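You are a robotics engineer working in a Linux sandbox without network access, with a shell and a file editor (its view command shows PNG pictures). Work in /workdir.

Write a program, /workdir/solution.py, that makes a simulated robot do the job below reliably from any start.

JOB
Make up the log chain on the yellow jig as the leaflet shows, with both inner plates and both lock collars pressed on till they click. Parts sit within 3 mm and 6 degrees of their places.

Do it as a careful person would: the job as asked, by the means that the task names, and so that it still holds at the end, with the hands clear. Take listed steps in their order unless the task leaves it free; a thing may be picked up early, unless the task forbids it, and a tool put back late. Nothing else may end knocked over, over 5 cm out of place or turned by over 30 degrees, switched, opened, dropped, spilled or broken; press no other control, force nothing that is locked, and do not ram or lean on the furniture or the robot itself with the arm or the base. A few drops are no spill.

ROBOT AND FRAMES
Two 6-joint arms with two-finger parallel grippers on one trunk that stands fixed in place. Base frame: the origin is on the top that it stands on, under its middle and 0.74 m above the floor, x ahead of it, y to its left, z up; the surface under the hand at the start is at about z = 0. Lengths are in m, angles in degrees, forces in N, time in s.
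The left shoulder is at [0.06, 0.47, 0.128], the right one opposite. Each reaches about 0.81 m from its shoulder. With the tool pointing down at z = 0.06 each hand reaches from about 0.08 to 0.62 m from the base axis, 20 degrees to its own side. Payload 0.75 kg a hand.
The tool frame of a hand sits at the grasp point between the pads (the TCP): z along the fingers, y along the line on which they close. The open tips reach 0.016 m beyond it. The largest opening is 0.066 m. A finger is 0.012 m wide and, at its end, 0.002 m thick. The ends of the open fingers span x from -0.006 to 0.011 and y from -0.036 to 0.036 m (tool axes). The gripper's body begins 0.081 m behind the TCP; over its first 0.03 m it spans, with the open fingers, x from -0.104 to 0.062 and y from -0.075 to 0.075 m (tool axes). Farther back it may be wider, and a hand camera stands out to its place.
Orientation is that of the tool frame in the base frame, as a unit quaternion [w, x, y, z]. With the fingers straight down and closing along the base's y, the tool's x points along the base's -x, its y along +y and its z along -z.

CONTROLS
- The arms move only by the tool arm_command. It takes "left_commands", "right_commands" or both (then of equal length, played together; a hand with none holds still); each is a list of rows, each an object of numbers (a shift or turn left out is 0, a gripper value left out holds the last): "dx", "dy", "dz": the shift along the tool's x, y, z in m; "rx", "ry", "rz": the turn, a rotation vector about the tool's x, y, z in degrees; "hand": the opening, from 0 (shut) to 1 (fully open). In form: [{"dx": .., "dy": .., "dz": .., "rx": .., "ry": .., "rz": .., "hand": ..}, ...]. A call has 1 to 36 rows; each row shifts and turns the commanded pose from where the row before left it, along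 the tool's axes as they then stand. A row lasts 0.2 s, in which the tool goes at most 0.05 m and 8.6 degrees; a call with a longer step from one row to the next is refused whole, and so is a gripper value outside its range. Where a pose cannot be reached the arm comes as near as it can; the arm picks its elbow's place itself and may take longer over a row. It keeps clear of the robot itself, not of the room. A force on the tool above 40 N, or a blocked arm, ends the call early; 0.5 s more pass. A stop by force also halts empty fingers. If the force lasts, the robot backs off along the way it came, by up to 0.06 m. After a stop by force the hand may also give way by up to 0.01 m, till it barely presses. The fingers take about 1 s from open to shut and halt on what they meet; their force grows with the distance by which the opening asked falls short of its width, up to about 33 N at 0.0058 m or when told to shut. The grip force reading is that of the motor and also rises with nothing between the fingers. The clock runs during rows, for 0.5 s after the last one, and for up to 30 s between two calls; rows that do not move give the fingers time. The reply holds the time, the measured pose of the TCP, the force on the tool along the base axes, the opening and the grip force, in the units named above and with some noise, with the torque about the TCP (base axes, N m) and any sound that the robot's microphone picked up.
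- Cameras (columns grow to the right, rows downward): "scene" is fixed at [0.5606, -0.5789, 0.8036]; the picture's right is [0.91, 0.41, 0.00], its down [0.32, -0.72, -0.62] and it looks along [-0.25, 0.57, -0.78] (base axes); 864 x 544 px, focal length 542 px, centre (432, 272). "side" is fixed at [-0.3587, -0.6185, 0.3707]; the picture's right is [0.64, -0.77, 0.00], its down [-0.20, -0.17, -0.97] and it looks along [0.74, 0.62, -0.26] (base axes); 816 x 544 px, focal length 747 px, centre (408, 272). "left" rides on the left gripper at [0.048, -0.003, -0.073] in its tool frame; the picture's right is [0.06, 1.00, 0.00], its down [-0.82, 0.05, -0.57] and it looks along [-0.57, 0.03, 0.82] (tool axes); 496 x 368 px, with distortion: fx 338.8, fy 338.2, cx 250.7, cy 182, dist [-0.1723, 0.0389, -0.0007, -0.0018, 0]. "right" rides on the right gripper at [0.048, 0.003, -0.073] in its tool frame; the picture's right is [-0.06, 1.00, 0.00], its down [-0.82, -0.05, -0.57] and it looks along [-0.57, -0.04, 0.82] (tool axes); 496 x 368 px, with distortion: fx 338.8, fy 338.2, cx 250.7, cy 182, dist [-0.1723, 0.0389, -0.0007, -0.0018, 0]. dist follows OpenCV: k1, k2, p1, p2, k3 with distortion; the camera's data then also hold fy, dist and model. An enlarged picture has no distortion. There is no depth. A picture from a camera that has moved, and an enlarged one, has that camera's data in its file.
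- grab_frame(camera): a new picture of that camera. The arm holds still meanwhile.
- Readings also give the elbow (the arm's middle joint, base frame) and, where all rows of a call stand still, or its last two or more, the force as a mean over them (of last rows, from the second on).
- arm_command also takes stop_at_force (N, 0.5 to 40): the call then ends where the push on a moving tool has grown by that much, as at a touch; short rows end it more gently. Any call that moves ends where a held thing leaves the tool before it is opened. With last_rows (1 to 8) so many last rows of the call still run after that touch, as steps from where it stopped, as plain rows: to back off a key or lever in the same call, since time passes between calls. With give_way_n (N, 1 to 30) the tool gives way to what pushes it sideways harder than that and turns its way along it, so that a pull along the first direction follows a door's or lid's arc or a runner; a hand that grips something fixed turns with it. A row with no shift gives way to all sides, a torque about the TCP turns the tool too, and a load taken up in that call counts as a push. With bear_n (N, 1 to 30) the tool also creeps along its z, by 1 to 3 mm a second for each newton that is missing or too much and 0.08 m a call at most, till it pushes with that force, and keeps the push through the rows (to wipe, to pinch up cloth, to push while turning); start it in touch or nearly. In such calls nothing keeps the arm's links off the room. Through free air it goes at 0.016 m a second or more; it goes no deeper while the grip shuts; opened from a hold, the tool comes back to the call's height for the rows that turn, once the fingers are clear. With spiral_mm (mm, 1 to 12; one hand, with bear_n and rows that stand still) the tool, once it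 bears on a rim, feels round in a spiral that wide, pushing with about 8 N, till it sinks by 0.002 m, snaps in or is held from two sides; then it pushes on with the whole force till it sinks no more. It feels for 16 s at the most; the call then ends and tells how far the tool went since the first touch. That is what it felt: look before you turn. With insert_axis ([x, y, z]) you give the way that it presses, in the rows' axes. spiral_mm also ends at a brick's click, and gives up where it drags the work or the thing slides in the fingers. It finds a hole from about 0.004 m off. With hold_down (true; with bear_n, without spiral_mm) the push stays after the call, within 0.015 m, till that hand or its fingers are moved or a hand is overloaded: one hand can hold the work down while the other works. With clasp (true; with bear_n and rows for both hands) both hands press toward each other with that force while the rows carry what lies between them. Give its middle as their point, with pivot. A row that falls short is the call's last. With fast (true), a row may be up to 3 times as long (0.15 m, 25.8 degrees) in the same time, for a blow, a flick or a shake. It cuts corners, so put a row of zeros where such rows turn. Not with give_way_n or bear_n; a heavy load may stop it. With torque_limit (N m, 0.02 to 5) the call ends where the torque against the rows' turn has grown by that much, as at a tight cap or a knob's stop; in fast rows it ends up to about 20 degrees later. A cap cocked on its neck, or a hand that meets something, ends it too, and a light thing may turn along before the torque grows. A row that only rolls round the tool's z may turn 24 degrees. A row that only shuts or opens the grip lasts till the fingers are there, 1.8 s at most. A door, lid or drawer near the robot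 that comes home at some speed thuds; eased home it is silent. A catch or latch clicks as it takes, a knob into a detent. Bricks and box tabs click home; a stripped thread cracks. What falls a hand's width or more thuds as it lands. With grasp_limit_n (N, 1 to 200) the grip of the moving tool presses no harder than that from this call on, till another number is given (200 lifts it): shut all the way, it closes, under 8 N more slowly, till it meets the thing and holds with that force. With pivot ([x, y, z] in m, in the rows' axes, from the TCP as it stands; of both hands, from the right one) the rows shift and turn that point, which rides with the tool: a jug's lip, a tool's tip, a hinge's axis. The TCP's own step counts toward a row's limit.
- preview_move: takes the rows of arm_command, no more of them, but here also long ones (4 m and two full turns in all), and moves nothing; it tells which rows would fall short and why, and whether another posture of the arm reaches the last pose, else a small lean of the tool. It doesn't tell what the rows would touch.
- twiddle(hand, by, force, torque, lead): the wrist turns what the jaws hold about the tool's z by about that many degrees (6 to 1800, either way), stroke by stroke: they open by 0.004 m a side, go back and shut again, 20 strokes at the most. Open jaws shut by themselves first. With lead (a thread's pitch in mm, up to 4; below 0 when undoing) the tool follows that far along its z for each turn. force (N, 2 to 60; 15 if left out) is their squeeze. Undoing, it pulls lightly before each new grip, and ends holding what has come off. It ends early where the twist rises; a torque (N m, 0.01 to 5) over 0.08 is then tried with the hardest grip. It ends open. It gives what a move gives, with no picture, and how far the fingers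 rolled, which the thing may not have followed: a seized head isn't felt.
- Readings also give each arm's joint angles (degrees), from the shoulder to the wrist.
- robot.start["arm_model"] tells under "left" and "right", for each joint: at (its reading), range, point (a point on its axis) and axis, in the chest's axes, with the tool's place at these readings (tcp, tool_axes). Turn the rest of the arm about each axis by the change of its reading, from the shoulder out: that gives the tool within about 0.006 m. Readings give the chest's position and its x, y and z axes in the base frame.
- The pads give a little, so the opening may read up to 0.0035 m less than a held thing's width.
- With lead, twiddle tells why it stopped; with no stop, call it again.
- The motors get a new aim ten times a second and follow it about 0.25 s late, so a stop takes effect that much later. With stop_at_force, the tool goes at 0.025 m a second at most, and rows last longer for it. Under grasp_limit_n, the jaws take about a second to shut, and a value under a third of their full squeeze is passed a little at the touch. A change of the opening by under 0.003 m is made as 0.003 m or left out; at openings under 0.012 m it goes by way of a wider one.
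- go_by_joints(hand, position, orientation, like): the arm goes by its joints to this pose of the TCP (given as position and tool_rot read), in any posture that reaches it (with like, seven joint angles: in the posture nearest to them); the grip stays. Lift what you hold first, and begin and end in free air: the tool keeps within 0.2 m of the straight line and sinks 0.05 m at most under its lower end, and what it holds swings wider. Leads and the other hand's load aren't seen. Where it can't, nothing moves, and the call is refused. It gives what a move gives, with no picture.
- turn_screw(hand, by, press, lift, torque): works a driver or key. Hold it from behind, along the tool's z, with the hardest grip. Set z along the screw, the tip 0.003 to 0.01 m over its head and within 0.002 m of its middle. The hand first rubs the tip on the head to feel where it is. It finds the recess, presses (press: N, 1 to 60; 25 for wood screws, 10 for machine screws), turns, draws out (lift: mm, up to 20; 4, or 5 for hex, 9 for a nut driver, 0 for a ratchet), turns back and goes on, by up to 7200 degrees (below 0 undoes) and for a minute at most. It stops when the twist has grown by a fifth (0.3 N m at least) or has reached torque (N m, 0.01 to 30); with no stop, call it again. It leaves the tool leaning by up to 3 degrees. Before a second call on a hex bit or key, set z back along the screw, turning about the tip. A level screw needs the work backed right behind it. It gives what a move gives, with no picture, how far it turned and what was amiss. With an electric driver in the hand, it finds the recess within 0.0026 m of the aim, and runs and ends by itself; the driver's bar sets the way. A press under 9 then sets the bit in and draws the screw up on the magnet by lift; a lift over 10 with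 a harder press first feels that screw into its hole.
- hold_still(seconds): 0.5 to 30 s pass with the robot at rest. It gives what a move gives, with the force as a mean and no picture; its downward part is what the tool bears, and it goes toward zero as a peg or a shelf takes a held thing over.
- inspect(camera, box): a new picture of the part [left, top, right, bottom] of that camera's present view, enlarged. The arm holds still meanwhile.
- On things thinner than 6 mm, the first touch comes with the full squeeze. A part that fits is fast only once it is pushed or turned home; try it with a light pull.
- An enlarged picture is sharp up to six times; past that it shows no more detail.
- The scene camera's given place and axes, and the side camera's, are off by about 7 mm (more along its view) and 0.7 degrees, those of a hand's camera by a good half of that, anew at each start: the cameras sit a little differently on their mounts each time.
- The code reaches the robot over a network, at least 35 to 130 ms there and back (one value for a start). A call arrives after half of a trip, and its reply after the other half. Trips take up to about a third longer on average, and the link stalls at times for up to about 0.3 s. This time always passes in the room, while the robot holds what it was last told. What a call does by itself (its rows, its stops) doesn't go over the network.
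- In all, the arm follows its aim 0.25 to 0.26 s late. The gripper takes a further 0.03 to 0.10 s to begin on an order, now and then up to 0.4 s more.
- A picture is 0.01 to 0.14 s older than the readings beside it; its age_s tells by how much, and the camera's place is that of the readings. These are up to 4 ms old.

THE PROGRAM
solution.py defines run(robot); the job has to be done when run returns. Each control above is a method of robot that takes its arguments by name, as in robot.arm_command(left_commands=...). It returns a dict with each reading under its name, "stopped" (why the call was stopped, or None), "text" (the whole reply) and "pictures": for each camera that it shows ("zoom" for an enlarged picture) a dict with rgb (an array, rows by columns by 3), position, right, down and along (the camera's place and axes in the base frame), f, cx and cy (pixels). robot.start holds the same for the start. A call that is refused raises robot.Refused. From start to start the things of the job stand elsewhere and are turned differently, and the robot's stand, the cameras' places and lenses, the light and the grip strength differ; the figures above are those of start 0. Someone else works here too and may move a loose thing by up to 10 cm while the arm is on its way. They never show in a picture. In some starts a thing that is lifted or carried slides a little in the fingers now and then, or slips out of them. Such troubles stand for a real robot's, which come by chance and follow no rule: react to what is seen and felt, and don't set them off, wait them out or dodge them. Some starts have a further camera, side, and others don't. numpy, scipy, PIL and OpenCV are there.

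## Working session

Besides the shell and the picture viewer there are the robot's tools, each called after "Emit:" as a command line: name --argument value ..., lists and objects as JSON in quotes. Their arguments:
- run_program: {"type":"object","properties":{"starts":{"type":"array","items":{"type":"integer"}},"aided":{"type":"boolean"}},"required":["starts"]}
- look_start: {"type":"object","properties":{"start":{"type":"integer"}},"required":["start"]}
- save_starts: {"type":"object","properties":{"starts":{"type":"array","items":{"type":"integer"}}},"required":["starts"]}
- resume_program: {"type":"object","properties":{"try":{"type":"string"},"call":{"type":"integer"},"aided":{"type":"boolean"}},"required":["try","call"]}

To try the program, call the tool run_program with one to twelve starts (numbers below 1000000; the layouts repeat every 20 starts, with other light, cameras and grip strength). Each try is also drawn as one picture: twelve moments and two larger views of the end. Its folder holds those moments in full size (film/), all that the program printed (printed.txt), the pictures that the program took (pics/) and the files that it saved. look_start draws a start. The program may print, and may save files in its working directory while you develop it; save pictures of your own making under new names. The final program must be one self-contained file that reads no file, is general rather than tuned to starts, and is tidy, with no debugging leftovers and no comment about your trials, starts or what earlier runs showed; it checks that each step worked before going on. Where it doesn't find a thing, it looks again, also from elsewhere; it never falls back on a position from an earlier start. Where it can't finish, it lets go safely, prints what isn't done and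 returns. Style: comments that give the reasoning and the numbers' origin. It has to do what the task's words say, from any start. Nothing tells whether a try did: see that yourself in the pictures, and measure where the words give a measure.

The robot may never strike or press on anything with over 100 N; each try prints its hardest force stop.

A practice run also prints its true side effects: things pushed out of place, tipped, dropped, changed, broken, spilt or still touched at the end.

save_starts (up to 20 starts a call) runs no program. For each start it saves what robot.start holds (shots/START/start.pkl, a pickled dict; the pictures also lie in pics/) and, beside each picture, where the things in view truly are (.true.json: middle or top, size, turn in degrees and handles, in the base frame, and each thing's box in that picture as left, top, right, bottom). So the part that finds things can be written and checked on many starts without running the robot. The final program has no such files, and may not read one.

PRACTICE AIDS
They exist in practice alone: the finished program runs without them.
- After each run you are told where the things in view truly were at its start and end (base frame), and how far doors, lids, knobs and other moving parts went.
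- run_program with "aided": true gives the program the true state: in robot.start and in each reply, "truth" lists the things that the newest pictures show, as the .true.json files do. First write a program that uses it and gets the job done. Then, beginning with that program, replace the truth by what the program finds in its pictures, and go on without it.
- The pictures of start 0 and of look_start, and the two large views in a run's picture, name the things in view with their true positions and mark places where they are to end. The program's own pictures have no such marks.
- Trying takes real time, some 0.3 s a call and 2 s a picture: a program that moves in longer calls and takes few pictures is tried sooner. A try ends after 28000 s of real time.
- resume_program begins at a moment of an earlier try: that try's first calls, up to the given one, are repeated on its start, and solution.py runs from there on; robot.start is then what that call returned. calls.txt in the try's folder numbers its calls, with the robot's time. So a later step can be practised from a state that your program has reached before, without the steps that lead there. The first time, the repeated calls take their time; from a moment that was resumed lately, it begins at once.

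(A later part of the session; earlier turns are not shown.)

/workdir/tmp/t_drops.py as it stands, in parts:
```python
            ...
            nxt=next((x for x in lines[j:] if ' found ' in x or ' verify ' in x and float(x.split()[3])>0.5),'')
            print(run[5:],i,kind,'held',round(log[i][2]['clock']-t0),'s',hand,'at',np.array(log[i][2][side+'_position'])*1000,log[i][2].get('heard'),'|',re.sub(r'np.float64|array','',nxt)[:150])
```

```bash
cd /workdir; cat src/h_plan.py
```

```text
class Slot:
    """A part's place in the chain. `seat` gives its pose from the parts below as they now lie.
    It comes straight down from the height `entry` and has to pass over a rim at each of
    `rims`, being at most `play` off; `lead` is the hole that meets its rim first, if one does.
    At the height `floor` the fingertips land. Once there, a picture should show it no more than
    `aside` off and `aslant` tilted: about twice what pictures make of parts that are home."""

    def __init__(self, kind, seat, entry, rims, play, floor=0.0, lead=None, pressed=False, aside=2.5, aslant=6 * DEG):
        self.kind, self.seat, self.entry, self.rims = kind, seat, entry, rims
        self.play, self.floor, self.lead, self.pressed = play, floor, lead, pressed
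        self.aside, self.aslant = aside, aslant
        self.unpressed, self.failed_presses = None, []     # the part while it waits for its click


def leaflet_steps(bench):
    """The slots of each step in turn, made once the step before is done."""
    def on(body, x, z):
        return lambda: levelled(body.pose @ pose(X * x), z)

    def between_pin_and_peg(side):
        def seat():
            pin, peg = pin_link.placed(X * side * HALF_PITCH), bench.jig.placed(X * side * 3 * HALF_PITCH)
            return levelled(pose((pin + peg) / 2, Z * heading(side * (peg - pin))), PAD_TOP)
        return seat

    pins, bushes = JIG_TOP + PIN_TOP, PAD_TOP + BUSH_TOP
    yield [Slot(PIN_LINK, on(bench.jig, 0, JIG_TOP), PAD_TOP, [PAD_TOP], 1.3, RIB_TOP, aslant=1.2 * DEG)]
    pin_link = bench.chain[0]
    yield [Slot(BUSH_LINK, between_pin_and_peg(side), pins, [pins, PEG_TOP], 2.0, PAD_TOP, -side * HALF_PITCH * X)
           for side in (-1, 1)]
    bush_links = bench.chain[1:3]
    yield [Slot(ROLLER, on(link, x, PAD_TOP + PLATE), pins, [bushes], 2.4) for link in bush_links for x in ENDS]
    yield [Slot(INNER_PLATE, on(link, 0, bushes - PLATE), pins, [bushes], 1.1, pressed=True, aside=1.5) for link in bush_links]
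    yield [Slot(SHIM, on(pin_link, x, bushes), pins, [pins], 2.5, bushes) for x in ENDS]
    # The spur lies along its plate's y, and the chain's y points away from the robot.
    yield [Slot(SPUR_PLATE, on(pin_link, 0, bushes + SHIM_TOP), pins, [pins], 1.9)]
    yield [Slot(COLLAR, on(pin_link, x, bushes + SHIM_TOP + PLATE), pins, [pins], 2.5, pressed=True) for x in ENDS]


# Plans are ranked by a cost; 1 is about as bad as the tool leaning 20 degrees.
Grip = namedtuple("Grip", "cost arm part hold tool gap")
Placing = namedtuple("Placing", "cost slot spin")
Spot = namedtuple("Spot", "cost tool")
Draw = namedtuple("Draw", "cost arm tool gap shift")
RELAY = 3.5                              # the cost of laying a part down to take it anew
STEEPEST = 33 * DEG                      # beyond this lean the gripper's body nears the table
RELEASE = 7                              # mm by which the fingers open to let go
CATCH = 1.0                              # mm above its seat at which a push fit holds a part till it clicks
PRESSING_GAP = 14                        # the fingertips stand on a collar's face, on either side of its pin


def posture_cost(arm, tool, rise):
    """What speaks against the arm holding this pose and coming down to it from so much higher."""
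    if -tool[2, 2] < math.cos(STEEPEST):
        return math.inf
    low = arm.joints(tool)
    high = None if low is None else arm.joints(lifted(tool, rise))
    if high is None or abs(high[5] - low[5]) > 1:
        return math.inf
    stretch = max(0, 46 * DEG - min(low[2], high[2])) / (14 * DEG)
    return (lean_of(tool) / (20 * DEG)) ** 2 + stretch ** 2 + 0.03 * low[5] ** 2 + 0.1 * abs(low[3])


def crowding_cost(room, tool, gap, floor, heights=(0,)):
    """The fingers come within about 1 mm of where they are sent; 6 mm of room is plenty."""
    clearance = min(room.clearance(hand_at(lifted(tool, height), gap), 6, floor) for height in heights)
    return (6 - clearance) ** 2 / 8 if clearance > 0.8 else math.inf


def tried_before(tool, failures):
    """How many of these poses lie within 8 mm and 20 degrees of one."""
    return sum(np.abs(six(inverse(failed) @ tool) / np.repeat((8, 20 * DEG), 3)).max() < 1 for failed in failures)


def grip_pose(part, hold, yaw, tilt, offset, depth):
    """The tool's pose for a hold: turned and tilted against the part, shifted along its
    side, and with the fingertips so deep under its top, as far as the table lets them."""
    rotation = turn(Z * yaw * DEG) @ DOWN @ turn(Y * tilt * DEG)
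    # Tilted fingertips reach the deepest with one corner, so that is brought nearer the
    # middle. Coming more from the side than from the top, they have to reach past it.
    aim = PINCH + X * (offset - np.clip(tilt / 12, -1, 1) * (3.5 if hold.height == SHIM_TOP else 2.5))
    aim -= Z * max(0, abs(tilt) - 30) / 6
    tool = pose(hold.top, rotation) @ pose(-aim)
    tool = part.pose @ lifted(tool, hold.top[2] - depth - fingertip_height(tool, hold.width))
    return lifted(tool, max(0, -fingertip_height(tool, hold.width)))


def grip_choices(kind):
    """Ways to take a part, as arguments for grip_pose with the room left at each side, and their cost."""
    for hold in kind.holds:
        thin = hold.height < 6
        # Thin parts are held best with the tips below their underside; thick ones must be able to stand free.
        depths = {hold.height + 3: 0, hold.height: 0.3} if thin else {min(12, hold.height - 3): 0}
        for yaw, tilt, offset, depth, margin in itertools.product(
                range(0, 360, 15 if hold.is_round else 180), (0, -10, 10, -20, 20, -30, 30, -45, 45, -60, 60, -73, 73),
                (0, -4, 4) if hold.is_round else (0,), depths, (5, 2.5)):
            cost = hold.cost + min(3, (tilt / (18 if thin else 30)) ** 2) + 0.3 * abs(offset) + depths[depth] + (margin < 5)
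            # Where tilted fingertips meet a thin part with their raised side, they ride up over it.
            cost += 3 * (thin and tilt * offset > 0)
            # Held at over 60 degrees, a part can only just be set down on the right side of its tipping point.
            cost += 3 * (abs(tilt) > 60)
            # A part whose weight hangs beside the line between the fingertips swings round it.
            cost += abs(hold.top @ turn(Z * yaw * DEG)[:, 0]) / 11
            yield cost, hold, (yaw, tilt, offset, depth), margin


def best_placing(arm, in_hand, hold, slots, room):
    """The best slot, and turn in it, for a part that lies so in this hand; None if there is none."""
    options = []
    for slot in slots:
        seat = slot.seat()
        for spin in slot.kind.turns():
            tool = seat @ spin @ inverse(in_hand)
            cost = posture_cost(arm, tool, slot.entry + 5 + RUN_UP - seat[2, 3])
            if slot.lead is not None:
                # A touch far from the fingertips tips the part in them, most easily round the line between them.
                lever = carry(inverse(tool) @ seat, slot.lead) - carry(in_hand, hold.top)
                cost += math.hypot(lever[0] / 14, lever[1] / 30)
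            options.append((cost, slot, spin, tool))
    best = Placing(math.inf, None, None)
    for cost, slot, spin, tool in sorted(options, key=lambda option: option[0]):
        if cost >= best.cost:
            break
        tips = fingertip_height(tool, hold.width)
        drop = max(0, slot.floor - tips)
        cost += (drop / 4) ** 2 + crowding_cost(room, lifted(tool, drop), hold.width + RELEASE, tips + drop)
        if cost < best.cost:
            best = Placing(cost, slot, spin)
    return best if best.slot else None


def best_grip(bench, arms, parts, slots, relay=RELAY, limit=20, but=()):
    """The cheapest way for one of the arms to take one of the parts, counting what it
    then costs to bring it into one of the slots; None if there is none under the limit."""
    rooms = {part: bench.room([part, *but]) for part in parts}
    pairs = [(arm, part) for arm in arms for part in parts if apart(part.middle, arm.linkage.shoulder) < 720]
    best, onward = Grip(limit, *[None] * 5), {}
    for choice_cost, hold, how, margin in sorted(grip_choices(parts[0].kind), key=lambda choice: choice[0]):
        if choice_cost >= best.cost:
            break
        for arm, part in pairs:
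            tool, gap = grip_pose(part, hold, *how), hold.width + 2 * margin
            cost = choice_cost + posture_cost(arm, tool, 20 + RUN_UP)
            cost += 2 * tried_before(pose(-part.middle) @ tool, part.failed_grips)
            if cost >= best.cost:
                continue
            in_hand = inverse(tool) @ part.pose
            key = (arm, part, hold, *in_hand[:3, 0 if part.kind.period else 2:].round(1).ravel())
            if key not in onward:
                placing = best_placing(arm, in_hand, hold, slots, rooms[part])
                onward[key] = min(placing.cost if placing else math.inf, relay + part.relays)
            cost += onward[key]
            if cost < best.cost:
                cost += crowding_cost(rooms[part], tool, gap, fingertip_height(tool, hold.width), (0, 10))
            if cost < best.cost:
                best = Grip(cost, arm, part, hold, tool, gap)
    return best if best.arm else None


def best_press(bench, slot):
    """The arm, and its tool's pose, that best set both fingertips on the part in a slot."""
    part, room = slot.unpressed, bench.room(bench.chain)
    top = Hold(Z * part.shape.corners[:, 2].max(), PRESSING_GAP, 0)
    seated, options = Body(part.shape, slot.seat()), []
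    for arm, yaw, tilt in itertools.product(bench.arms, range(0, 360, 15), (0, -10, 10, -20, 20)):
        tool = grip_pose(seated, top, yaw, tilt, 0, -CATCH)
        cost = posture_cost(arm, tool, 30 + RUN_UP) + 2 * tried_before(tool, slot.failed_presses)
        if cost < math.inf:
            options.append((cost + crowding_cost(room, tool, PRESSING_GAP, 0), arm, tool))
    cost, arm, tool = min(options, key=lambda option: option[0], default=(math.inf, None, None))
    if cost == math.inf:
        raise Setback("no hand can get at it to press")
    return arm, tool


def strain(arm, point):
    """A rough cost of working at a point: an upright tool reaches 560 mm, and the waist has its limit."""
    way = point - arm.linkage.shoulder
    return (max(0, math.hypot(*way[:2]) - 520) / 40) ** 2 + max(0, -arm.outward * heading(way) - 70 * DEG) / (3 * DEG)


def drawing_ways(bench, room, part):
    """Shifts that draw a part on to the bare table without running it into anything: the cost of
    taking it from there, the shift, and how far the part sinks on the way."""
    touching = min(room.clearance([part]), 0) - 1
    for angle, length in itertools.product(range(0, 360, 30), (25, 50, 75)):
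        shift = turn(Z * angle * DEG) @ X * length
        end = pose(shift) @ part.pose
        laid = Thing(part.kind, lifted(end, -lowest([part])) if is_toppled(part) else levelled(end, 0))
        if room.clearance([laid]) > 3 and all(room.clearance([Body(part.shape, pose(shift * share) @ part.pose)]) > touching
                                              for share in np.arange(5, length, 10) / length):
            grip = best_grip(bench, bench.arms, [laid], [], limit=12, but=[part])
            yield (grip.cost if grip else 12) + (20 - room.clearance([laid])) / 8 + length / 60, shift, part.middle[2] - laid.middle[2]


def is_toppled(part):
    return lean_of(part.pose) > 60 * DEG


def best_draw(bench, part):
    """How to set both fingertips on a part that can't be taken, and draw it to where it can."""
    room, cloud = bench.room([part]), part.placed(part.shape.cloud)
    top = cloud[cloud[:, 2] > cloud[:, 2].max() - 1] if is_toppled(part) else part.placed(part.kind.face)
    touch = Hold(top.mean(axis=0), PRESSING_GAP if part.kind.period else 2 * part.kind.radius - 7, 0)
    tools = [grip_pose(Body(part.shape, pose()), touch, yaw, tilt, 0, 0) for yaw in range(0, 360, 15) for tilt in range(-30, 31, 10)]
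    best = Draw(math.inf, *[None] * 4)
    for way_cost, shift, sinking in sorted(drawing_ways(bench, room, part), key=lambda way: way[0]):
        for arm, tool in itertools.product(bench.arms, tools):
            path = [pose((shift - Z * sinking) * share) @ tool for share in (0, 0.25, 0.5, 1)]
            cost = way_cost + max(posture_cost(arm, at, 20 + RUN_UP) for at in path[::3]) if way_cost < best.cost else math.inf
            if cost < best.cost:
                cost += max(crowding_cost(room, at, touch.width, fingertip_height(at, touch.width) + sinking) for at in path)
                best = min(best, Draw(cost, arm, tool, touch.width, shift), key=lambda draw: draw.cost)
    if not best.arm:
        raise Setback("no hand can get at it")
    return best


def laying_poses(arm, place):
    """Tool poses that lay the held part over a place, as level as the tool's lean allows, and their cost."""
    part = arm.held
    for yaw in range(0, 360, 20):
        level = pose(rotation=Z * yaw * DEG) @ inverse(arm.in_hand)
        lean = math.acos(np.clip(-level[2, 2], -1, 1))
        for rest in {max(0, lean - most * DEG) for most in (15, 31)}:
            tool = pose(rotation=unit(np.cross(Z, level[:3, 2])) * rest) @ level
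            bodies = [Body(part.shape, tool @ arm.in_hand), hand_at(tool, arm.gap)[0]]
            tool = pose(place - bodies[0].placed(part.kind.centre) * (1, 1, 0) - Z * lowest(bodies)) @ tool
            yield posture_cost(arm, tool, 40) + (rest / (20 * DEG)) ** 2, tool


def best_spot(bench, arm, slots, shun=()):
    """Where to lay the held part down so that it can be brought into one of the
    slots from there or, without slots, just out of the way of the parts to shun."""
    room, part, here = bench.room(), arm.held, arm.tool()[:3, 3]
    takers = {taker: min(strain(taker, slot.seat()[:3, 3]) for slot in slots) for taker in bench.arms} if slots else {arm: 0}
    places = [np.array([x, y, 0.0]) for x in np.arange(120, 520, 12) for y in np.arange(-300, 400, 20)]
    guesses = [strain(arm, place) + min(strain(taker, place) + takers[taker] for taker in takers) + apart(place, here) / 400
               for place in places]
    best, tried = Spot(math.inf, None), 0
    for i in np.argsort(guesses):
        place = places[i]
        if tried >= 8 and best.tool is not None or tried > 60:
            break
        if np.linalg.norm(room.cloud[:, :2] - place[:2], axis=1).min() < 27 or any(apart(place, other.middle) < 120 for other in shun):
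            continue
        for cost, tool in sorted(laying_poses(arm, place), key=lambda option: option[0]):
            laid = Thing(part.kind, levelled(tool @ arm.in_hand, 0))
            if cost < best.cost and room.clearance([laid], 11) >= 11:
                cost += crowding_cost(room, tool, arm.gap + RELEASE + 3, 0) + apart(place, here) / 400
                if cost < best.cost:
                    tried += 1
                    if slots:
                        grip = best_grip(bench, bench.arms, [laid], slots, relay=8, limit=min(12, best.cost - cost))
                        cost += grip.cost if grip else math.inf
                    best = min(best, Spot(cost, tool), key=lambda spot: spot.cost)
                    break
    if best.tool is None:
        raise Setback("there is no free spot on the table")
    return best.tool
```

```bash
cd /workdir; cat src/i_job.py
```

```text
PATIENCE = 20                            # setbacks in a row before the job is given up
OVER_PINS = JIG_TOP + PIN_TOP + 8


class Job:
    """Takes the parts one by one and fits them, looking before and after each move."""

    def __init__(self, bench):
        self.bench = bench
        self.last_seen = {}                  # by kind, where a part was that has gone missing
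        self.fumbles = 0                     # grips in a row that have failed

    def fill(self, slots):
        patience, shaken = PATIENCE, False
        while slots:
            count = len(slots)
            try:
                if shaken:
                    shaken = False
                    self.recover()
                self.advance(slots)
            except Setback as trouble:
                print(f"{slots[0].kind.name}: {trouble}")
                patience, shaken = patience - (5 if isinstance(trouble, Lost) else 1), True
                if patience <= 0:
                    raise
            if len(slots) < count:
                patience = PATIENCE

    def advance(self, slots):
        """Press a part home, bring one into its slot, or lay one where it can be taken better."""
        for slot in slots:
            if slot.unpressed:
                self.press(slot)
                return slots.remove(slot)
        arm = next((arm for arm in self.bench.arms if arm.held), None) or self.fetch(slots)
        if arm.held.kind is not slots[0].kind:
            return self.lay_down(arm, best_spot(self.bench, arm, [], self.bench.parts(slots[0].kind)))
        placing = best_placing(arm, arm.in_hand, arm.hold, slots, self.bench.room())
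        if placing and placing.cost < RELAY + 1 + arm.held.relays and arm.misfits < 2:
            arm.misfits += 1
            self.put(arm, placing.slot, placing.spin)
            if not placing.slot.unpressed:
                slots.remove(placing.slot)
        else:
            self.lay_down(arm, best_spot(self.bench, arm, slots))

    def recover(self):
        """Note what has been dropped, and bring the hand up over the chain's pins."""
        for arm in self.bench.arms:
            if arm.has_dropped():
                self.last_seen[arm.held.kind], arm.held = arm.tool()[:3, 3], None
                arm.set_gap(arm.hold.width + RELEASE)
            if not arm.parked and lowest(arm.bodies()) < OVER_PINS:
                arm.rise(OVER_PINS - lowest(arm.bodies()))

    # ---- taking

    def fetch(self, slots):
        """Take up a part for one of the slots or, if they are hemmed in, one that is in the way."""
        bench, kind = self.bench, slots[0].kind
        while bench.missing(kind):
            bench.search(kind, self.last_seen.get(kind, bench.jig.pose[:3, 3]))
        parts = [part for part in bench.parts(kind) if self.on_the_jig(part)] or bench.parts(kind)
        grip = best_grip(bench, bench.arms, parts, slots)
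        if not grip:
            grip, slots = self.grip_on_blocker(parts, slots), []
        if not grip or self.fumbles >= 3:
            self.draw_out(grip.part if grip else min(parts, key=lambda part: part.relays))
            raise Setback("it can't be taken where it lies")
        arm, part = grip.arm, grip.part
        self.last_seen[part.kind] = part.middle
        bench.look_closely(part, arm, arm.joints(grip.tool))
        for _ in range(3):
            grip = best_grip(bench, [arm], [part], slots)
            if not grip:
                raise Setback("no grip is free after all")
            height = self.clear_height(grip.tool, grip.gap, bench.room())
            bench.go(arm, arm.reachable(lifted(grip.tool, height + RUN_UP / 2)), grip.gap)
            arm.settle(lifted(grip.tool, height), [PINCH], 1.1, tries=3)
            if (tool := self.last_look(grip)) is not None:
                self.pick(grip._replace(tool=tool), height)
                return arm
        raise Setback("it looks different each time")

    def on_the_jig(self, part):
        return part.middle[2] > JIG_TOP and self.bench.jig.distance([part.middle * (1, 1, 0)], 5) < 5

    def grip_on_blocker(self, parts, slots):
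        """The best grip on a part without which one of these could be taken."""
        bench, grips = self.bench, []
        for other, part in itertools.product(bench.loose, parts):
            if other is not part and apart(other.middle, part.middle) < 150 and best_grip(bench, bench.arms, [part], slots, but=[other]):
                grips.append(best_grip(bench, bench.arms, [other], []))
        return min(filter(None, grips), key=lambda grip: grip.cost, default=None)

    def draw_out(self, part):
        """Move a part over the table with the fingertips, unless a close look shows that it can be taken."""
        bench = self.bench
        bench.look_closely(part)
        if self.fumbles < 3 and best_grip(bench, bench.arms, [part], []):
            return
        self.fumbles, part.relays = 0, part.relays + 1
        _, arm, tool, gap, shift = best_draw(bench, part)
        height = self.clear_height(tool, gap, bench.room())
        bench.go(arm, arm.reachable(lifted(tool, height + RUN_UP / 2)), gap)
        arm.settle(lifted(tool, height), [PINCH], 1.1, tries=3)
        arm.lower(lifted(tool, height), tool)
        part.pose = pose(shift) @ part.pose
        self.last_seen[part.kind] = part.middle
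        arm.wipe(shift, height + 20)
        bench.look_closely(part, arm)

    def clear_height(self, tool, gap, room):
        """From how high over a pose the hand has room for its run-up."""
        clearances = [room.clearance(hand_at(lifted(tool, height), gap), 11) for height in range(6, 90, 6)]
        return 12 + 6 * max((i for i, clearance in enumerate(clearances) if clearance < clearances[-1] - 1), default=0)

    def last_look(self, grip):
        """See the part between the open fingers, as it may have been moved meanwhile. Returns the grip's
        corrected pose, or None if this nearer view shows it lying otherwise and a new grip is needed."""
        bench, part = self.bench, grip.part
        view = grip.arm.look(np.vstack([part.placed(part.shape.corners), box_round(part.middle, 24)]))
        planned, scene = part.pose, bench.standing() + bench.loose
        fit([view], scene, {part: sureness([2, 2, 0.5], [0.5, 0.5, 2])}, [part], (16, 8, 4))
        shifted, support = part.pose, view.support(part, scene)[0]
        if support < 0.6:
            # The picture before has told its distance worst, so it is sought along that line of sight.
            starts = [(support + 0.1, shifted)]
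            for distance in (-8, -4, 4, 8):
                part.pose = pose(part.sight * distance) @ planned
                fit([view], scene, {part: sureness(2, 3)}, [part], (16, 8, 4))
                starts.append((view.support(part, scene)[0], part.pose))
            part.pose = max(starts, key=lambda start: start[0])[1]
            part.come_to_rest(view, scene)
            if view.support(part, scene)[0] > max(support + 0.15, 0.5):
                return None
        part.pose = shifted
        if support < 0.3:
            bench.loose.remove(part)
            raise Setback("it isn't between the fingers")
        return pose(part.placed(grip.hold.top) - carry(planned, grip.hold.top)) @ grip.tool

    def pick(self, grip, height):
        bench, (_, arm, part, hold, tool, gap) = self.bench, grip
        if arm.miss(lifted(tool, height), [PINCH]) > 1.5:
            arm.settle(lifted(tool, height), [PINCH], 1.1, tries=3)
        part.failed_grips.append(pose(-part.middle) @ tool)
        self.fumbles += 1
        # On a thin part the tips are sent 1 mm deeper, to be sure that they touch what it lies on. Where
        # the part slopes, the lower finger lands early; the arm's spring takes it down as it closes.
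        early = max(0, -fingertip_height(tool, gap + 2 * TIP_THICKNESS))
        short = arm.lower(lifted(tool, height), lifted(tool, early / 2 - (hold.height < 6))) - early / 2
        if short > 3 and fingertip_height(inverse(part.pose) @ arm.tool(), hold.width) > hold.top[2] - 2.5:
            raise Setback(f"the fingers landed on something, {short:.0f} mm too high")
        arm.set_gap(0)
        if not -4.5 < arm.gap - hold.width < 1.5:
            width = arm.gap
            arm.set_gap(gap)
            raise Setback(f"the fingers closed to {width:.0f} mm")
        in_hand = inverse(arm.tool()) @ part.pose
        arm.held, arm.hold, arm.in_hand = part, hold, pose(-Y * carry(in_hand, hold.top)[1]) @ in_hand
        arm.misfits = self.fumbles = 0
        bench.loose.remove(part)
        arm.rise(max(height + 6, OVER_PINS - lowest([part]) if self.on_the_jig(part) else 0))
        if not self.check_hand(arm, arm.look(carry(arm.tool() @ arm.in_hand, part.shape.corners)), fresh=True):
            arm.lower(arm.tool(), lifted(tool, 1))
            self.let_go(arm, height)
            raise Setback("it isn't to be made out in the fingers")
        part.failed_grips.clear()

    def check_hand(self, arm, view, fresh=False):
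        """Fit the held part, which may have slid or swung in the fingers, and say whether it is made out. Over
        the chain other edges lie near its own, so after the first fit a new pose has to be clearly the better."""
        if arm.has_dropped():
            raise Setback("it slipped out of the fingers")
        tool, found = arm.tool(), arm.bodies()[-1]
        best = -1 if fresh else view.support(found, [])[0] + 0.04
        slides = [pose(shift) for shift in ((0, 0, 0), (2.5, 0, 0), (-2.5, 0, 0), (0, 0, 3), (0, 0, 6), (5, 0, 0), (-5, 0, 0))]
        turns = [(0, y, z) for y in range(-32, 33, 8) for z in (range(-18, 19, 6) if arm.held.kind.period else (0,))]
        turns += [(x, 0, 0) for x in (8, -8, 18, -18, 30, -30)]
        swings = [pose(PINCH, np.array(angles) * DEG) @ pose(-PINCH) for angles in sorted(turns, key=np.linalg.norm)]
        for change in slides + swings:
            held = Body(arm.held.shape, tool @ change @ arm.in_hand)
            fit([view], [held], {held: sureness(2, 3)}, reaches=(24, 12, 6, 4))
            support = view.support(held, [])[0]
            if support > best + 0.05:
                best, found = support, held
            if best > 0.55:
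                break
        self.held_rating = best  # DEBUG
        # True fits rate 0.45 to 0.85, chance ones on what lies behind the part under 0.4.
        if best < 0.42:
            return False
        arm.in_hand = inverse(tool) @ found.pose
        view.blinds.append(found)
        return True

    # ---- putting

    def check_chain(self, view):
        """Fit the camera to the jig and the parts on it. Returns the pose that takes
        the bench's coordinates to where the arm's readings have things here."""
        bench, read = self.bench, view.pose
        fit([view], [bench.jig, *bench.chain], {view: sureness(1.5, 0.25), **{part: level_sureness(0.5, 0.5) for part in bench.chain}},
            reaches=(16, 8, 4))
        return read @ inverse(view.pose)

    def sight(self, arm, slot, spin):
        """The tool's pose that seats the held part, from one picture of both."""
        seat = slot.seat()
        view = arm.look(np.vstack([carry(arm.tool() @ arm.in_hand, slot.kind.shape.corners),
                                   box_round(seat[:3, 3], slot.kind.radius + 22)]))
        if not self.check_hand(arm, view):
            raise Setback("it isn't to be made out in the fingers")
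        return self.check_chain(view) @ slot.seat() @ spin @ inverse(arm.in_hand)

    def put(self, arm, slot, spin):
        part, arm.clicked = arm.held, False
        try:
            self.insert(arm, slot, spin)
            self.let_go(arm, slot.entry + 8)
        except Setback:
            # What slips out of the fingers over its place may well have fallen into it.
            if not arm.has_dropped() or apart(arm.bodies()[-1].pose[:3, 3], slot.seat()[:3, 3]) > 15:
                raise
            self.recover()
        waits = slot.pressed and not arm.clicked
        self.verify(arm, part, slot, lifted(slot.seat(), CATCH * waits))
        slot.unpressed = part if waits else None

    def insert(self, arm, slot, spin):
        bench, part = self.bench, arm.held
        goal, seat = slot.seat() @ spin @ inverse(arm.in_hand), slot.seat()[2, 3]
        wait, shaft = slot.rims[0] + 3 - seat, slot.entry + 2 - slot.rims[0]
        holes = part.kind.holes
        bench.go(arm, arm.reachable(lifted(goal, wait + shaft + RUN_UP / 2)))
        arm.settle(lifted(goal, wait + shaft), carry(arm.in_hand, holes), 1, tries=1)
        goal = self.sight(arm, slot, spin)
        for attempt in range(5):
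            aimed = goal
            arm.settle(lifted(aimed, wait), carry(arm.in_hand, holes), slot.play / 3, 4, shaft)
            goal = self.sight(arm, slot, spin)
            if arm.miss(lifted(goal, wait), carry(arm.in_hand, holes)) < slot.play * (0.45 + 0.2 * attempt):
                break
        else:
            raise Setback("it can't be held over its place")
        aimed = lifted(aimed, goal[2, 3] - aimed[2, 3])
        drop = max(0, slot.floor - fingertip_height(aimed, arm.hold.width))
        # It is tried 5 mm past each rim before it goes on, so a snag is met with a few newtons only.
        height = wait
        for rim in slot.rims:
            if rim - 5 - seat > drop + 2:
                start, height = height, rim - 5 - seat
                if self.work_down(arm, lifted(aimed, start), lifted(aimed, height), 1) and part.kind.period:
                    # A long part gives way by swinging in the fingers, so only a picture tells if it is on.
                    self.check_hand(arm, arm.look(arm.bodies()[-1].placed(part.shape.corners)))
                    if arm.bodies()[-1].placed(holes)[:, 2].max() > rim - 3:
                        raise Setback("one end has caught on a rim")
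        # On a rim it would stand 4 mm high, at a push fit's catch 1 mm.
        self.work_down(arm, lifted(aimed, height), lifted(aimed, drop), 2.5)

    def work_down(self, arm, start, goal, slack):
        """Lower the part, and wiggle it if it stops more than `slack` short. Returns whether it did."""
        snagged = arm.lower(start, goal) > slack
        for radius in (3, 4.5):
            if arm.short_of(goal) > slack:
                arm.wiggle(goal, radius)
        if arm.short_of(goal) > slack:
            raise Setback(f"it stops {arm.short_of(goal):.0f} mm short")
        return snagged

    def press(self, slot):
        """Push a part home with the fingertips on its top: held by its sides, it would slide
        in the fingers at about the force that the click takes (20 N)."""
        bench, part = self.bench, slot.unpressed
        if len(slot.failed_presses) >= 3:
            bench.chain.remove(part)
            bench.loose.append(part)
            slot.unpressed, slot.failed_presses = None, []
            raise Setback("it has to be put on anew")
        arm, planned = best_press(bench, slot)
        slot.failed_presses.append(planned)
        height, in_slot = max(6, OVER_PINS - fingertip_height(planned, PRESSING_GAP)), inverse(slot.seat()) @ planned
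        bench.go(arm, arm.reachable(lifted(planned, height + RUN_UP / 2)), PRESSING_GAP)
        arm.settle(lifted(planned, height), [PINCH], 1, tries=1)
        goal = self.check_chain(arm.look(box_round(part.middle, part.kind.radius + 22))) @ slot.seat() @ in_slot
        arm.settle(lifted(goal, 6), [PINCH], 0.8, shaft=height - 6)
        arm.clicked = False
        arm.lower(lifted(goal, 6), goal)
        arm.press(goal)
        if not arm.clicked:
            # One hole may be resting on its bush's rim.
            arm.wiggle(goal, 3, 6)
            arm.press(goal)
        arm.rise(height + 6)
        if not arm.clicked:
            raise Setback("it doesn't click")
        part.pose = levelled(part.pose, slot.seat()[2, 3])

    def let_go(self, arm, height):
        arm.set_gap(arm.hold.width + RELEASE)
        arm.held = None
        arm.rise(max(15, height - fingertip_height(arm.tool(), arm.gap)))

    def verify(self, arm, part, slot, place):
        """See that the part lies in its place. If it doesn't, it is a loose part again."""
        bench, scene = self.bench, self.bench.standing()
        self.last_seen[part.kind] = place[:3, 3]
        part.pose = place
        bench.loose.append(part)
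        view = bench.close_view(arm, part.middle, part.kind.radius + 35, arm.q)
        view.blinds.append(part)
        self.check_chain(view)
        view.blinds.pop()
        best, found = 0.3, place
        caught = [(height, sureness([1, 1, 2], [3, 3, 2])) for height in (0, 5, 10, 18, 26)]
        for height, prior in [(0, level_sureness(1, 2)), *caught]:
            part.pose = lifted(place, height)
            fit([view], scene, {part: prior}, [part], (12, 6, 4))
            if (rating := part.rating(view, scene)) > best + 0.05:
                best, found = rating, part.pose
        part.pose = found
        if best < 0.6:
            part.come_to_rest(view, scene)
            if (rating := part.rating(view, scene)) > best + 0.12:
                best, found = rating, part.pose
        part.pose = found
        self.verdict = best, six(inverse(place) @ found)  # DEBUG
        if best < 0.42:
            bench.loose.remove(part)
            raise Setback("it isn't in its place")
        # One picture tells the height to about 2 mm; what has caught on a rim lies 4 mm high or more.
        level = levelled(found, place[2, 3], view.eye)
        aside = np.linalg.norm(carry(level, part.kind.holes) - carry(place, part.kind.holes), axis=1).max()
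        if found[2, 3] - place[2, 3] > 3 or aside > slot.aside or lean_of(found) > slot.aslant:
            raise Setback("it hasn't gone home")
        part.pose = level
        bench.loose.remove(part)
        bench.chain.append(part)

    def lay_down(self, arm, tool):
        bench, part = self.bench, arm.held
        height = max(20, self.clear_height(tool, arm.gap + RELEASE, bench.room()))
        bench.go(arm, arm.reachable(lifted(tool, height + RUN_UP / 2)))
        arm.settle(lifted(tool, height), [PINCH], 1.5, tries=2)
        arm.lower(lifted(tool, height), lifted(tool, -0.5))
        part.pose = levelled(arm.tool() @ arm.in_hand, 0)
        part.relays += 1
        self.let_go(arm, height)
        bench.loose.append(part)

    def withdraw(self):
        """Lay down whatever is still held and draw both hands back."""
        for arm in self.bench.arms:
            for _ in range(3):
                try:
                    self.recover()
                    if arm.held:
                        self.lay_down(arm, best_spot(self.bench, arm, []))
                    self.bench.park(arm)
                    break
                except Setback as trouble:
                    print(f"{arm.side} hand: {trouble}")


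def run(robot):
    bench = Bench(robot)
    job, undone = Job(bench), list(PARTS)
    try:
        bench.survey()
        for slots in leaflet_steps(bench):
            job.fill(slots)
            undone.pop(0)
    except (Setback, robot.Refused) as trouble:
        print(f"Giving up: {trouble}. Not done: {', '.join(kind.name for kind in undone)}.")
    job.withdraw()
    if not undone:
        print("The chain is made up; both inner plates and both collars have clicked.")
```

```bash
cd /workdir; cat dev/harness.py; cat dev/chaos.py; cat dev/data.py dev/boot.py; cat tmp/w1.py tmp/v1.py
```

```text
import pickle,time,traceback
np.set_printoptions(precision=2,suppress=True,linewidth=200)
class Log:
    def __init__(s,robot):
        s.f=open('trace.txt','w'); s.r=robot; s.log=[]; s.start=robot.start; s.last=robot.start; s.add('start',{},robot.start); s.Refused=robot.Refused; s.notes=[]; s.truth=robot.start.get('truth')
    def add(s,name,k,r):
        q=dict(r); q['pictures']={c:dict(p,rgb=cv2.imencode('.png',p['rgb'])[1]) for c,p in r.get('pictures',{}).items() if name in('start','inspect','grab_frame')}
        s.log.append((name,k,q))
        if r.get('truth'): s.truth=r['truth']
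    def note(s,*a): s.notes.append((len(s.log)-1,)+a)
    def say(s,*a): print(len(s.log)-1,'%.0fs'%s.last.get('clock',0),*['%.2f'%x if isinstance(x,float) else x for x in a],file=s.f,flush=True)
    def __getattr__(s,name):
        def f(**k):
            r=getattr(s.r,name)(**k)
            s.add(name,k,r)
            if 'left_position' in r: s.last=r
            return r
        return f
    def save(s): pickle.dump(s.log,open('log.pkl','wb'));pickle.dump(s.notes,open('notes.pkl','wb'))
def after(cls,name,hook):
    f=getattr(cls,name)
    def g(*a,**k):
        r=f(*a,**k);hook(r,*a,**k);return r
    setattr(cls,name,g)
def _photo(v,t,*a):
    n=len(L.log)-1;p=L.log[n][2]['pictures']['zoom'];p['rgb']=cv2.imencode('.png',v.rgb)[1]
    while L.log[n-1][0]=='inspect' and L.log[n-1][1]==L.log[n][1]: n-=1;L.log[n][2]['pictures']={}
after(Arm,'look',lambda v,a,*_:L.note('look',a.side,v.pose,a.tool(),a.gap))
after(Bench,'scene_view',lambda v,*_:v and L.note('scene',v.pose))
after(Bench,'calibrate',lambda r,b,a:(L.note('errors',a.side,a.errors,b.jig.pose,a.table,b.scene.table),L.say('calibrated',a.side,len(a.sightings),np.linalg.norm(a.misses(a.errors),axis=1).max())))
def before(cls,name,hook):
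    f=getattr(cls,name)
    def g(*a,**k): hook(*a,**k);return f(*a,**k)
    setattr(cls,name,g)
def traced(name,hook):
    f=globals()[name]
    def g(*a,**k):
        t=time.process_time();r=f(*a,**k);hook(r,time.process_time()-t,*a,**k);return r
    globals()[name]=g
traced('photograph',_photo)
traced('best_draw',lambda r,t,b,p:L.say('draw',p.kind.name,p.middle.round(),round(lean_of(p.pose)/DEG),r.cost,r.arm.side,'lean',round(lean_of(r.tool)/DEG),r.shift,'cpu',t))
after(Arm,'wipe',lambda r,a,*x:L.say(' wiped',a.tool()[:3,3]))
import inspect as _i,os,sys
def caller(): return _i.stack(0)[3].function
SHARED={id(o):n for n,o in enumerate([JIG,*PARTS,*FIXTURES,*[k.shape for k in PARTS+FIXTURES],*[h for k in PARTS for h in k.holds]])}
SHAREDL=[JIG,*PARTS,*FIXTURES,*[k.shape for k in PARTS+FIXTURES],*[h for k in PARTS for h in k.holds]]
class Pk(pickle.Pickler):
    def persistent_id(s,o):
        if isinstance(o,Log): return 'L'
        if id(o) in SHARED: return SHARED[id(o)]
        if isinstance(o,type) and o.__name__ in globals() and globals()[o.__name__] is o: return 'c'+o.__name__
class Up(pickle.Unpickler):
    def persistent_load(s,i): return L if i=='L' else globals()[i[1:]] if isinstance(i,str) else SHAREDL[i]
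def snapshot(bench):
    for a in bench.arms: a.reply={k:v for k,v in a.reply.items() if k!='pictures'}
    bench.scene.gx=bench.scene.gy=None;bench.scene.rgb=None;bench.scene.claimed=None
    Pk(open('state_%d.pkl'%(len(L.log)-1),'wb')).dump(bench)
before(Job,'advance',lambda j,s:(snapshot(j.bench),L.say('=== advance',s[0].kind.name,len(s))))
traced('best_grip',lambda r,t,b,arms,parts,*a,**k:caller() in('best_spot','drawing_ways') or L.say('grip',*((r.cost,r.arm.side,r.part.middle.round(),'lean',round(lean_of(r.tool)/DEG),'partlean',round(lean_of(r.part.pose)/DEG),'gap',r.gap,'tips',fingertip_height(r.tool,r.hold.width),'q',(r.arm.joints(r.tool)/DEG).round()) if r else (None,)),'cpu',t))
traced('best_placing',lambda r,t,*a,**k:caller()=='best_grip' or L.say('placing',r and (round(r.cost,2),r.slot.seat()[:3,3].round())))
traced('best_spot',lambda r,t,*a,**k:L.say('spot',r[:3,3].round(),round(lean_of(r)/DEG),'cpu',t))
after(Arm,'settle',lambda r,a,*x,**k:L.say(' settle',r))
after(Arm,'lower',lambda r,a,s,g,*x,**k:L.say(' lower short',r,'miss',a.miss(g,[PINCH]),'F',a.force))
after(Arm,'wiggle',lambda r,a,g,*x,**k:L.say(' wiggle',x[0],'at',a.tool()[:3,3]-g[:3,3],'F',a.force))
after(Arm,'set_gap',lambda r,a,g:L.say(' gap',g,'->',a.gap,a.squeeze))
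after(Job,'check_hand',lambda r,j,a,v,**k:(L.say(' in hand',j.held_rating,a.in_hand[:3,3],a.in_hand[:3,2]/DEG,'gap',a.gap),L.note('held',a.held.kind.name,a.in_hand)))
after(Job,'check_chain',lambda r,j,v:(L.say(' chain',v.support(j.bench.jig,j.bench.chain)[0],np.array([v.support(p,j.bench.chain)[0] for p in j.bench.chain[-3:]]),'drift',carry(r,j.bench.jig.pose[:3,3]+Z*50)-j.bench.jig.pose[:3,3]-Z*50,turn_of(r)/DEG),L.note('chain',v.pose,[(p.kind.name,p.pose) for p in j.bench.chain])))
def _sight(r,j,a,slot,spin):
    P=carry(a.in_hand,[(x,0,0) for x in (ENDS if slot.kind.period else (0,))]);L.say(' sight off',(carry(a.tool(),P)-carry(r,P)).ravel())
after(Job,'sight',_sight)
Job.verdict=property(None,lambda j,v:L.say(' verify',v[0],v[1][:3],v[1][3:]/DEG))
after(Bench,'search',lambda r,b,k,n:L.say('found',[(p.middle.round(),round(lean_of(p.pose)/DEG),round(p.score,2)) for p in b.parts(k)]))
def print(*a,**k):
    import builtins
    builtins.print(*a,**k)
    if 'file' not in k and 'L' in globals(): L.say('!!!',*a)
after(Bench,'examine',lambda r,b,v,area,close=None,**k:(L.note('loose',[(p.kind.name,p.pose,p.score,p.evidence) for p in b.loose]),close and L.say(' close',[(p.kind.name[:6],round(p.score-1,2),*p.middle.round(1).tolist(),round(lean_of(p.pose)/DEG)) for p in b.loose if np.all((p.middle[:2]>area[0])&(p.middle[:2]<area[1]))])))
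def _add(r,s,name,k,rep):
    t=rep.get('text','')
    if any(w in t for w in('click','thud','crack','sound','hear')) or rep.get('stopped'): s.say('  ##',rep.get('stopped'),[l for l in t.split('\n') if any(w in l for w in('click','thud','crack','sound','hear'))])
after(Log,'add',_add)
traced('best_press',lambda r,t,*a:L.say('press with',r[0].side,'lean',round(lean_of(r[1])/DEG)))
after(Arm,'press',lambda r,a,g:L.say(' pressed',a.clicked,'at',a.tool()[:3,3]-g[:3,3],'F',a.force))
after(Job,'last_look',lambda r,j,g:L.say(' last look',None if r is None else r[:3,3]-g.tool[:3,3]))
_run=run
RESUME=None
def resumed(L):
    B=Up(open(RESUME,'rb')).load();J=Job(B)
    for a in B.arms: a.clicked=False;a.misfits=getattr(a,'misfits',0)
    for p in B.loose+B.chain: p.sight=getattr(p,'sight',Z)
    try:
        for slots in leaflet_steps(B): J.fill([s for s in slots if not any(p.kind is s.kind and apart(p.pose[:3,3],s.seat()[:3,3])<10 for p in B.chain)])
    except Setback as e: print('gave up',e)
    J.withdraw()
def run(robot):
    global L
    L=Log(robot);t=time.time();c=time.process_time()
    try: (resumed if RESUME else _run)(L)
    except Exception as e: L.say(traceback.format_exc());print('CRASH',repr(e))
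    L.save();print('real %.0f cpu %.0f'%(time.time()-t,time.process_time()-c))

import random
CHAOS=0.004
_cmd=Arm.command
def command(a,rows,**how):
    global RNG
    if 'RNG' not in globals(): RNG=random.Random(int(a.q[1]*1e7))
    if a.held and not a.has_dropped() and not how and 'hand' not in rows[0]:
        for k in range(len(rows)):
            if RNG.random()<CHAOS and lowest(a.bodies()[-1:])>3:
                part=[dict(r) for r in rows[:k+2]];part[k]['hand']=min(1,(a.hold.width+8)/OPENING)
                L.arm_command(**{a.side+'_commands':part});a.take(L.arm_command(**{a.side+'_commands':[{'hand':0},{}]}))
                L.say('CHAOS drop',a.held.kind.name,a.tool()[:3,3].round(),a.gap)
                a.parked=False;a.regain_aim();a.shaken=True
                raise Setback('chaos')
    return _cmd(a,rows,**how)
Arm.command=command
def runs13(): return sorted(glob.glob('/workdir/runs/01[23]_start*'),key=lambda r:int(r.split('start')[1]))
def open_run(run):
    log=load(run);notes=pickle.load(open(run+'/notes.pkl','rb'))
    class R: start=log[0][2]
    arms={}
    for n in notes:
        if n[1]=='errors':
            a=Arm(R,n[2]);a.adopt(n[3]);arms[n[2]]=a;jig=n[4]
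    return log,notes,arms,jig
def hand_view(log,a,i,q):
    v=View(log[i][2]['pictures']['zoom'],a.tool(q)@a.mount);v.q=q;v.blinds=[Body(finger_shape(66),a.tool(q))];return v
def true_jig(truth):
    t=[t for t in truth if t['name']=='sanding arbor'][0]
    return pose([t['centre'][0]*1000+50,t['centre'][1]*1000+400,0],-Z*90*DEG)
def true_body(t):
    c=np.array(t['centre'])*1000;S=SHAPES[t['name']];mid=(S.corners.min(0)+S.corners.max(0))/2
    b=Body(S,pose(c,Z*t['yaw']*DEG)@pose(-mid));b.name=t['name'];b.tilt=t['tilt']
    if t['tilt']==0: b.pose[2,3]=t['foot_top_z'][0]*1000
    return b
def all_truth(log,notes):
    seen={}
    for t in log[0][2]['truth']+sum([n[2] for n in notes if n[1]=='scene'],[]): seen[t['name'],round(t['centre'][0]*1000),round(t['centre'][1]*1000)]=t
    return list(seen.values())
def true_jig(truth):
    t=[t for t in truth if t['name']=='sanding arbor'][0]
    return pose([t['centre'][0]*1000+50,t['centre'][1]*1000+405,0],-Z*90*DEG)
def scene_views(log,notes):
    return [View(p,camera_pose(p)) for p in [log[n[0]][2]['pictures']['zoom'] for n in notes if n[1]=='scene']]
NAME={'pin link':PIN_LINK,'bush link':BUSH_LINK,'chain roller':ROLLER,'inner plate':INNER_PLATE,'brass shim':SHIM,'spur plate':SPUR_PLATE,'lock collar':COLLAR}
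SHAPES={k:v.shape for k,v in NAME.items()}
def middle(kind,T): return carry(T,(kind.shape.corners.min(0)+kind.shape.corners.max(0))/2)
def open2(run):
    log=load(run);notes=pickle.load(open(run+'/notes.pkl','rb'));tab={n[2]:n[5] for n in notes if n[1]=='errors'};V={}
    st=[n[6] for n in notes if n[1]=='errors']
    for n in notes:
        if n[1]=='look':
            v=View(log[n[0]][2]['pictures']['zoom'],n[3],tab.get(n[2]));v.blinds=[Body(finger_shape(round(n[5],1)),n[4])];v.side=n[2];V[n[0]]=v
        if n[1]=='scene':
            v=View(log[n[0]][2]['pictures']['zoom'],n[2],st[0] if st else None);v.side='scene';V[n[0]]=v
    jig=[Body(JIG,n[4]) for n in notes if n[1]=='errors']
    return log,notes,V,jig[0] if jig else None
def survey_views(notes,V):
    out=[]
    for n in notes:
        if n[1]=='errors': out+=[V[i] for i in V if n[0]<i<=n[0]+15 and V[i].side==n[2]][:7]
    return out
def state(run,call):
    """bench snapshot at or before a call"""
    class L0: pass
    SH=[JIG,*PARTS,*FIXTURES,*[k.shape for k in PARTS+FIXTURES],*[h for k in PARTS for h in k.holds]]
    class Up(pickle.Unpickler):
        def persistent_load(s,i): return None if i=='L' else globals()[i[1:]] if isinstance(i,str) else SH[i]
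    n=max(k for k in (int(f.split('_')[-1][:-4]) for f in glob.glob(run+'/state_*.pkl')) if k<=call)
    return Up(open(f'{run}/state_{n}.pkl','rb')).load()
import glob as _g
for _f in sorted(_g.glob('/workdir/src/*.py')): exec(open(_f).read())
exec(open('/workdir/dev/tools.py').read())
exec(open('/workdir/dev/boot.py').read());exec(open('dev/data.py').read())
ims=[]
for a in sys.argv[1:]:
    r,cs=a.split(':');log,notes,V,jig=open2('runs/'+r)
    for c in map(int,cs.split(',')):
        c=max(k for k in V if k<=c)
        im=V[c].rgb.copy();im=cv2.resize(im,None,fx=500/im.shape[1],fy=500/im.shape[1],interpolation=cv2.INTER_AREA);cv2.putText(im,f'{r} {c}',(3,14),0,.5,(255,0,0),1,16);ims.append(im)
sheet(ims,'tmp/a.png',3)
exec(open('/workdir/dev/boot.py').read());exec(open('dev/data.py').read())
run=sys.argv[1];log,notes,V,jig=open2(run);K={k.name:k for k in PARTS};ims=[]
for i in map(int,sys.argv[2:]):
    v=V[i];sc=[jig];held=None
    for n in notes:
        if n[0]==i and n[1]=='held': held=Body(K[n[2]].shape,v.blinds[0].pose@n[3])
    im=overlay(v,[held],1,5,str(i)) if held else v.rgb
    v.rgb=im
    if held: v.blinds.append(held)
    for n in notes:
        if n[0]==i and n[1]=='chain':
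            for b in v.blinds: b.pose=n[2]@inverse(v.pose)@b.pose
            v.pose=n[2];sc+=[Body(K[k].shape,p) for k,p in n[3]]
    ims.append(overlay(v,sc,1,5,str(i)))
sheet(ims,'tmp/a.png',3,0.62 if max(i.shape[1] for i in ims)>700 else 1)
```

```bash
cd /workdir; ls runs/022_start49 | head -30; cat runs/022_start49/printed.txt | cut -c1-200 | head -60; echo; cat runs/022_start43/printed.txt | cut -c1-200 | head -60
```

```text
calls.txt
film
film.png
log.pkl
notes.pkl
pics
printed.txt
solution.py
state_136.pkl
state_159.pkl
state_180.pkl
state_310.pkl
state_376.pkl
state_440.pkl
state_506.pkl
state_572.pkl
state_638.pkl
state_704.pkl
state_833.pkl
state_898.pkl
state_963.pkl
trace.txt
bush link: it isn't in its place
bush link: no bush link is to be seen
bush link: stopped in row 5 (left hand): the force on the tool passed its limit at 40 N (the readings are from after the stop); the commanded pose is now the measured one
bush link: stopped in row 6 (left hand): the force on the tool passed its limit at 40 N (the readings are from after the stop); the commanded pose is now the measured one
bush link: stopped in row 5 (left hand): the force on the tool passed its limit at 40 N (the readings are from after the stop); the commanded pose is now the measured one
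bush link: stopped in row 6 (left hand): the force on the tool passed its limit at 40 N (the readings are from after the stop); the commanded pose is now the measured one
bush link: stopped in row 6 (left hand): the force on the tool passed its limit at 40 N (the readings are from after the stop); the commanded pose is now the measured one
bush link: stopped in row 5 (left hand): the force on the tool passed its limit at 40 N (the readings are from after the stop); the commanded pose is now the measured one
bush link: no bush link is to be seen
bush link: stopped in row 6 (left hand): the force on the tool passed its limit at 40 N (the readings are from after the stop); the commanded pose is now the measured one
bush link: stopped in row 5 (left hand): the force on the tool passed its limit at 40 N (the readings are from after the stop); the commanded pose is now the measured one
bush link: stopped in row 6 (left hand): the force on the tool passed its limit at 40 N (the readings are from after the stop); the commanded pose is now the measured one
Giving up: stopped in row 6 (left hand): the force on the tool passed its limit at 40 N (the readings are from after the stop); the commanded pose is now the measured one. Not done: bush link, roller,
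real 2604 cpu 757

bush link: it isn't in its place
bush link: one end has caught on a rim
bush link: it isn't in its place
bush link: no bush link is to be seen
bush link: no bush link is to be seen
bush link: it hasn't gone home
bush link: it stops 3 mm short
bush link: it stops 6 mm short
bush link: it isn't in its place
bush link: no bush link is to be seen
Giving up: no bush link is to be seen. Not done: bush link, roller, inner plate, shim, spur plate, lock collar.
real 2134 cpu 478
```

```bash
cd /workdir; awk '$1>=170 && $1<=700' runs/022_start49/trace.txt | sed 's/np.float64//g;s/array//g' | cut -c1-170 | head -90; sed -n 305,400p runs/022_start49/calls.txt | cut -c1-100 | awk 'NR%1==0' | grep -v inspect | head -70
```

```text
170 210s  in hand 0.56 [ 2.09 32.85 38.81] [  0.68   0.08 -57.29] gap 16.20
170 210s placing ((0.06), ([359.,  84.,  16.]))
172 215s  settle 2.10
173 215s  in hand 0.59 [ 2.09 32.85 38.81] [  0.68   0.08 -57.29] gap 16.20
173 215s  chain 0.67 [0.74] drift [-0.17 -0.25  0.13] [ 0.04 -0.13  0.04]
173 215s  sight off [ 2.    1.16 58.54  1.68  1.16 58.3 ]
175 218s CHAOS drop bush link [364.  53. 125.] 0.00
177 220s  gap 23.40 -> 23.10 0.1
180 222s  chain 0.65 [0.46] drift [-1.13 -0.48  0.34] [-0.02 -0.1  -0.01]
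180 222s  verify 0.30 [0. 0. 0.] [0. 0. 0.]
180 222s !!! bush link: it isn't in its place
180 222s === advance bush link 2
190 236s  close []
310 431s !!! bush link: no bush link is to be seen
310 431s === advance bush link 2
327 466s  close []
375 528s   ## stopped in row 5 (left hand): the force on the tool passed its limit at 40 N (the readings are from after the stop); the commanded pose is now the measured 
376 535s !!! bush link: stopped in row 5 (left hand): the force on the tool passed its limit at 40 N (the readings are from after the stop); the commanded pose is now the
376 535s === advance bush link 2
386 552s  close []
439 626s   ## stopped in row 6 (left hand): the force on the tool passed its limit at 40 N (the readings are from after the stop); the commanded pose is now the measured 
440 633s !!! bush link: stopped in row 6 (left hand): the force on the tool passed its limit at 40 N (the readings are from after the stop); the commanded pose is now the
440 633s === advance bush link 2
451 650s  close []
505 725s   ## stopped in row 5 (left hand): the force on the tool passed its limit at 40 N (the readings are from after the stop); the commanded pose is now the measured 
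506 732s !!! bush link: stopped in row 5 (left hand): the force on the tool passed its limit at 40 N (the readings are from after the stop); the commanded pose is now the
506 732s === advance bush link 2
524 764s  close []
571 820s   ## stopped in row 6 (left hand): the force on the tool passed its limit at 40 N (the readings are from after the stop); the commanded pose is now the measured 
572 827s !!! bush link: stopped in row 6 (left hand): the force on the tool passed its limit at 40 N (the readings are from after the stop); the commanded pose is now the
572 827s === advance bush link 2
589 857s  close []
637 911s   ## stopped in row 6 (left hand): the force on the tool passed its limit at 40 N (the readings are from after the stop); the commanded pose is now the measured 
638 917s !!! bush link: stopped in row 6 (left hand): the force on the tool passed its limit at 40 N (the readings are from after the stop); the commanded pose is now the
638 917s === advance bush link 2
655 949s  close [('bush l', -0.5, 363.4, 63.2, 33.3, 27)]
308 430.8 s arm_command
311 435.4 s arm_command
312 438.2 s arm_command
314 445.1 s arm_command
318 453.7 s arm_command
320 460.6 s arm_command
325 465.9 s arm_command
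328 474.4 s arm_command
353 493.8 s arm_command
358 500.3 s arm_command
363 507.7 s arm_command
366 516.0 s arm_command
370 522.0 s arm_command
373 528.0 s arm_command
375 534.3 s arm_command
376 535.0 s go_by_joints
377 538.6 s arm_command
378 539.4 s go_by_joints
380 546.9 s arm_command
384 552.2 s arm_command
387 563.8 s arm_command
389 570.8 s arm_command
```

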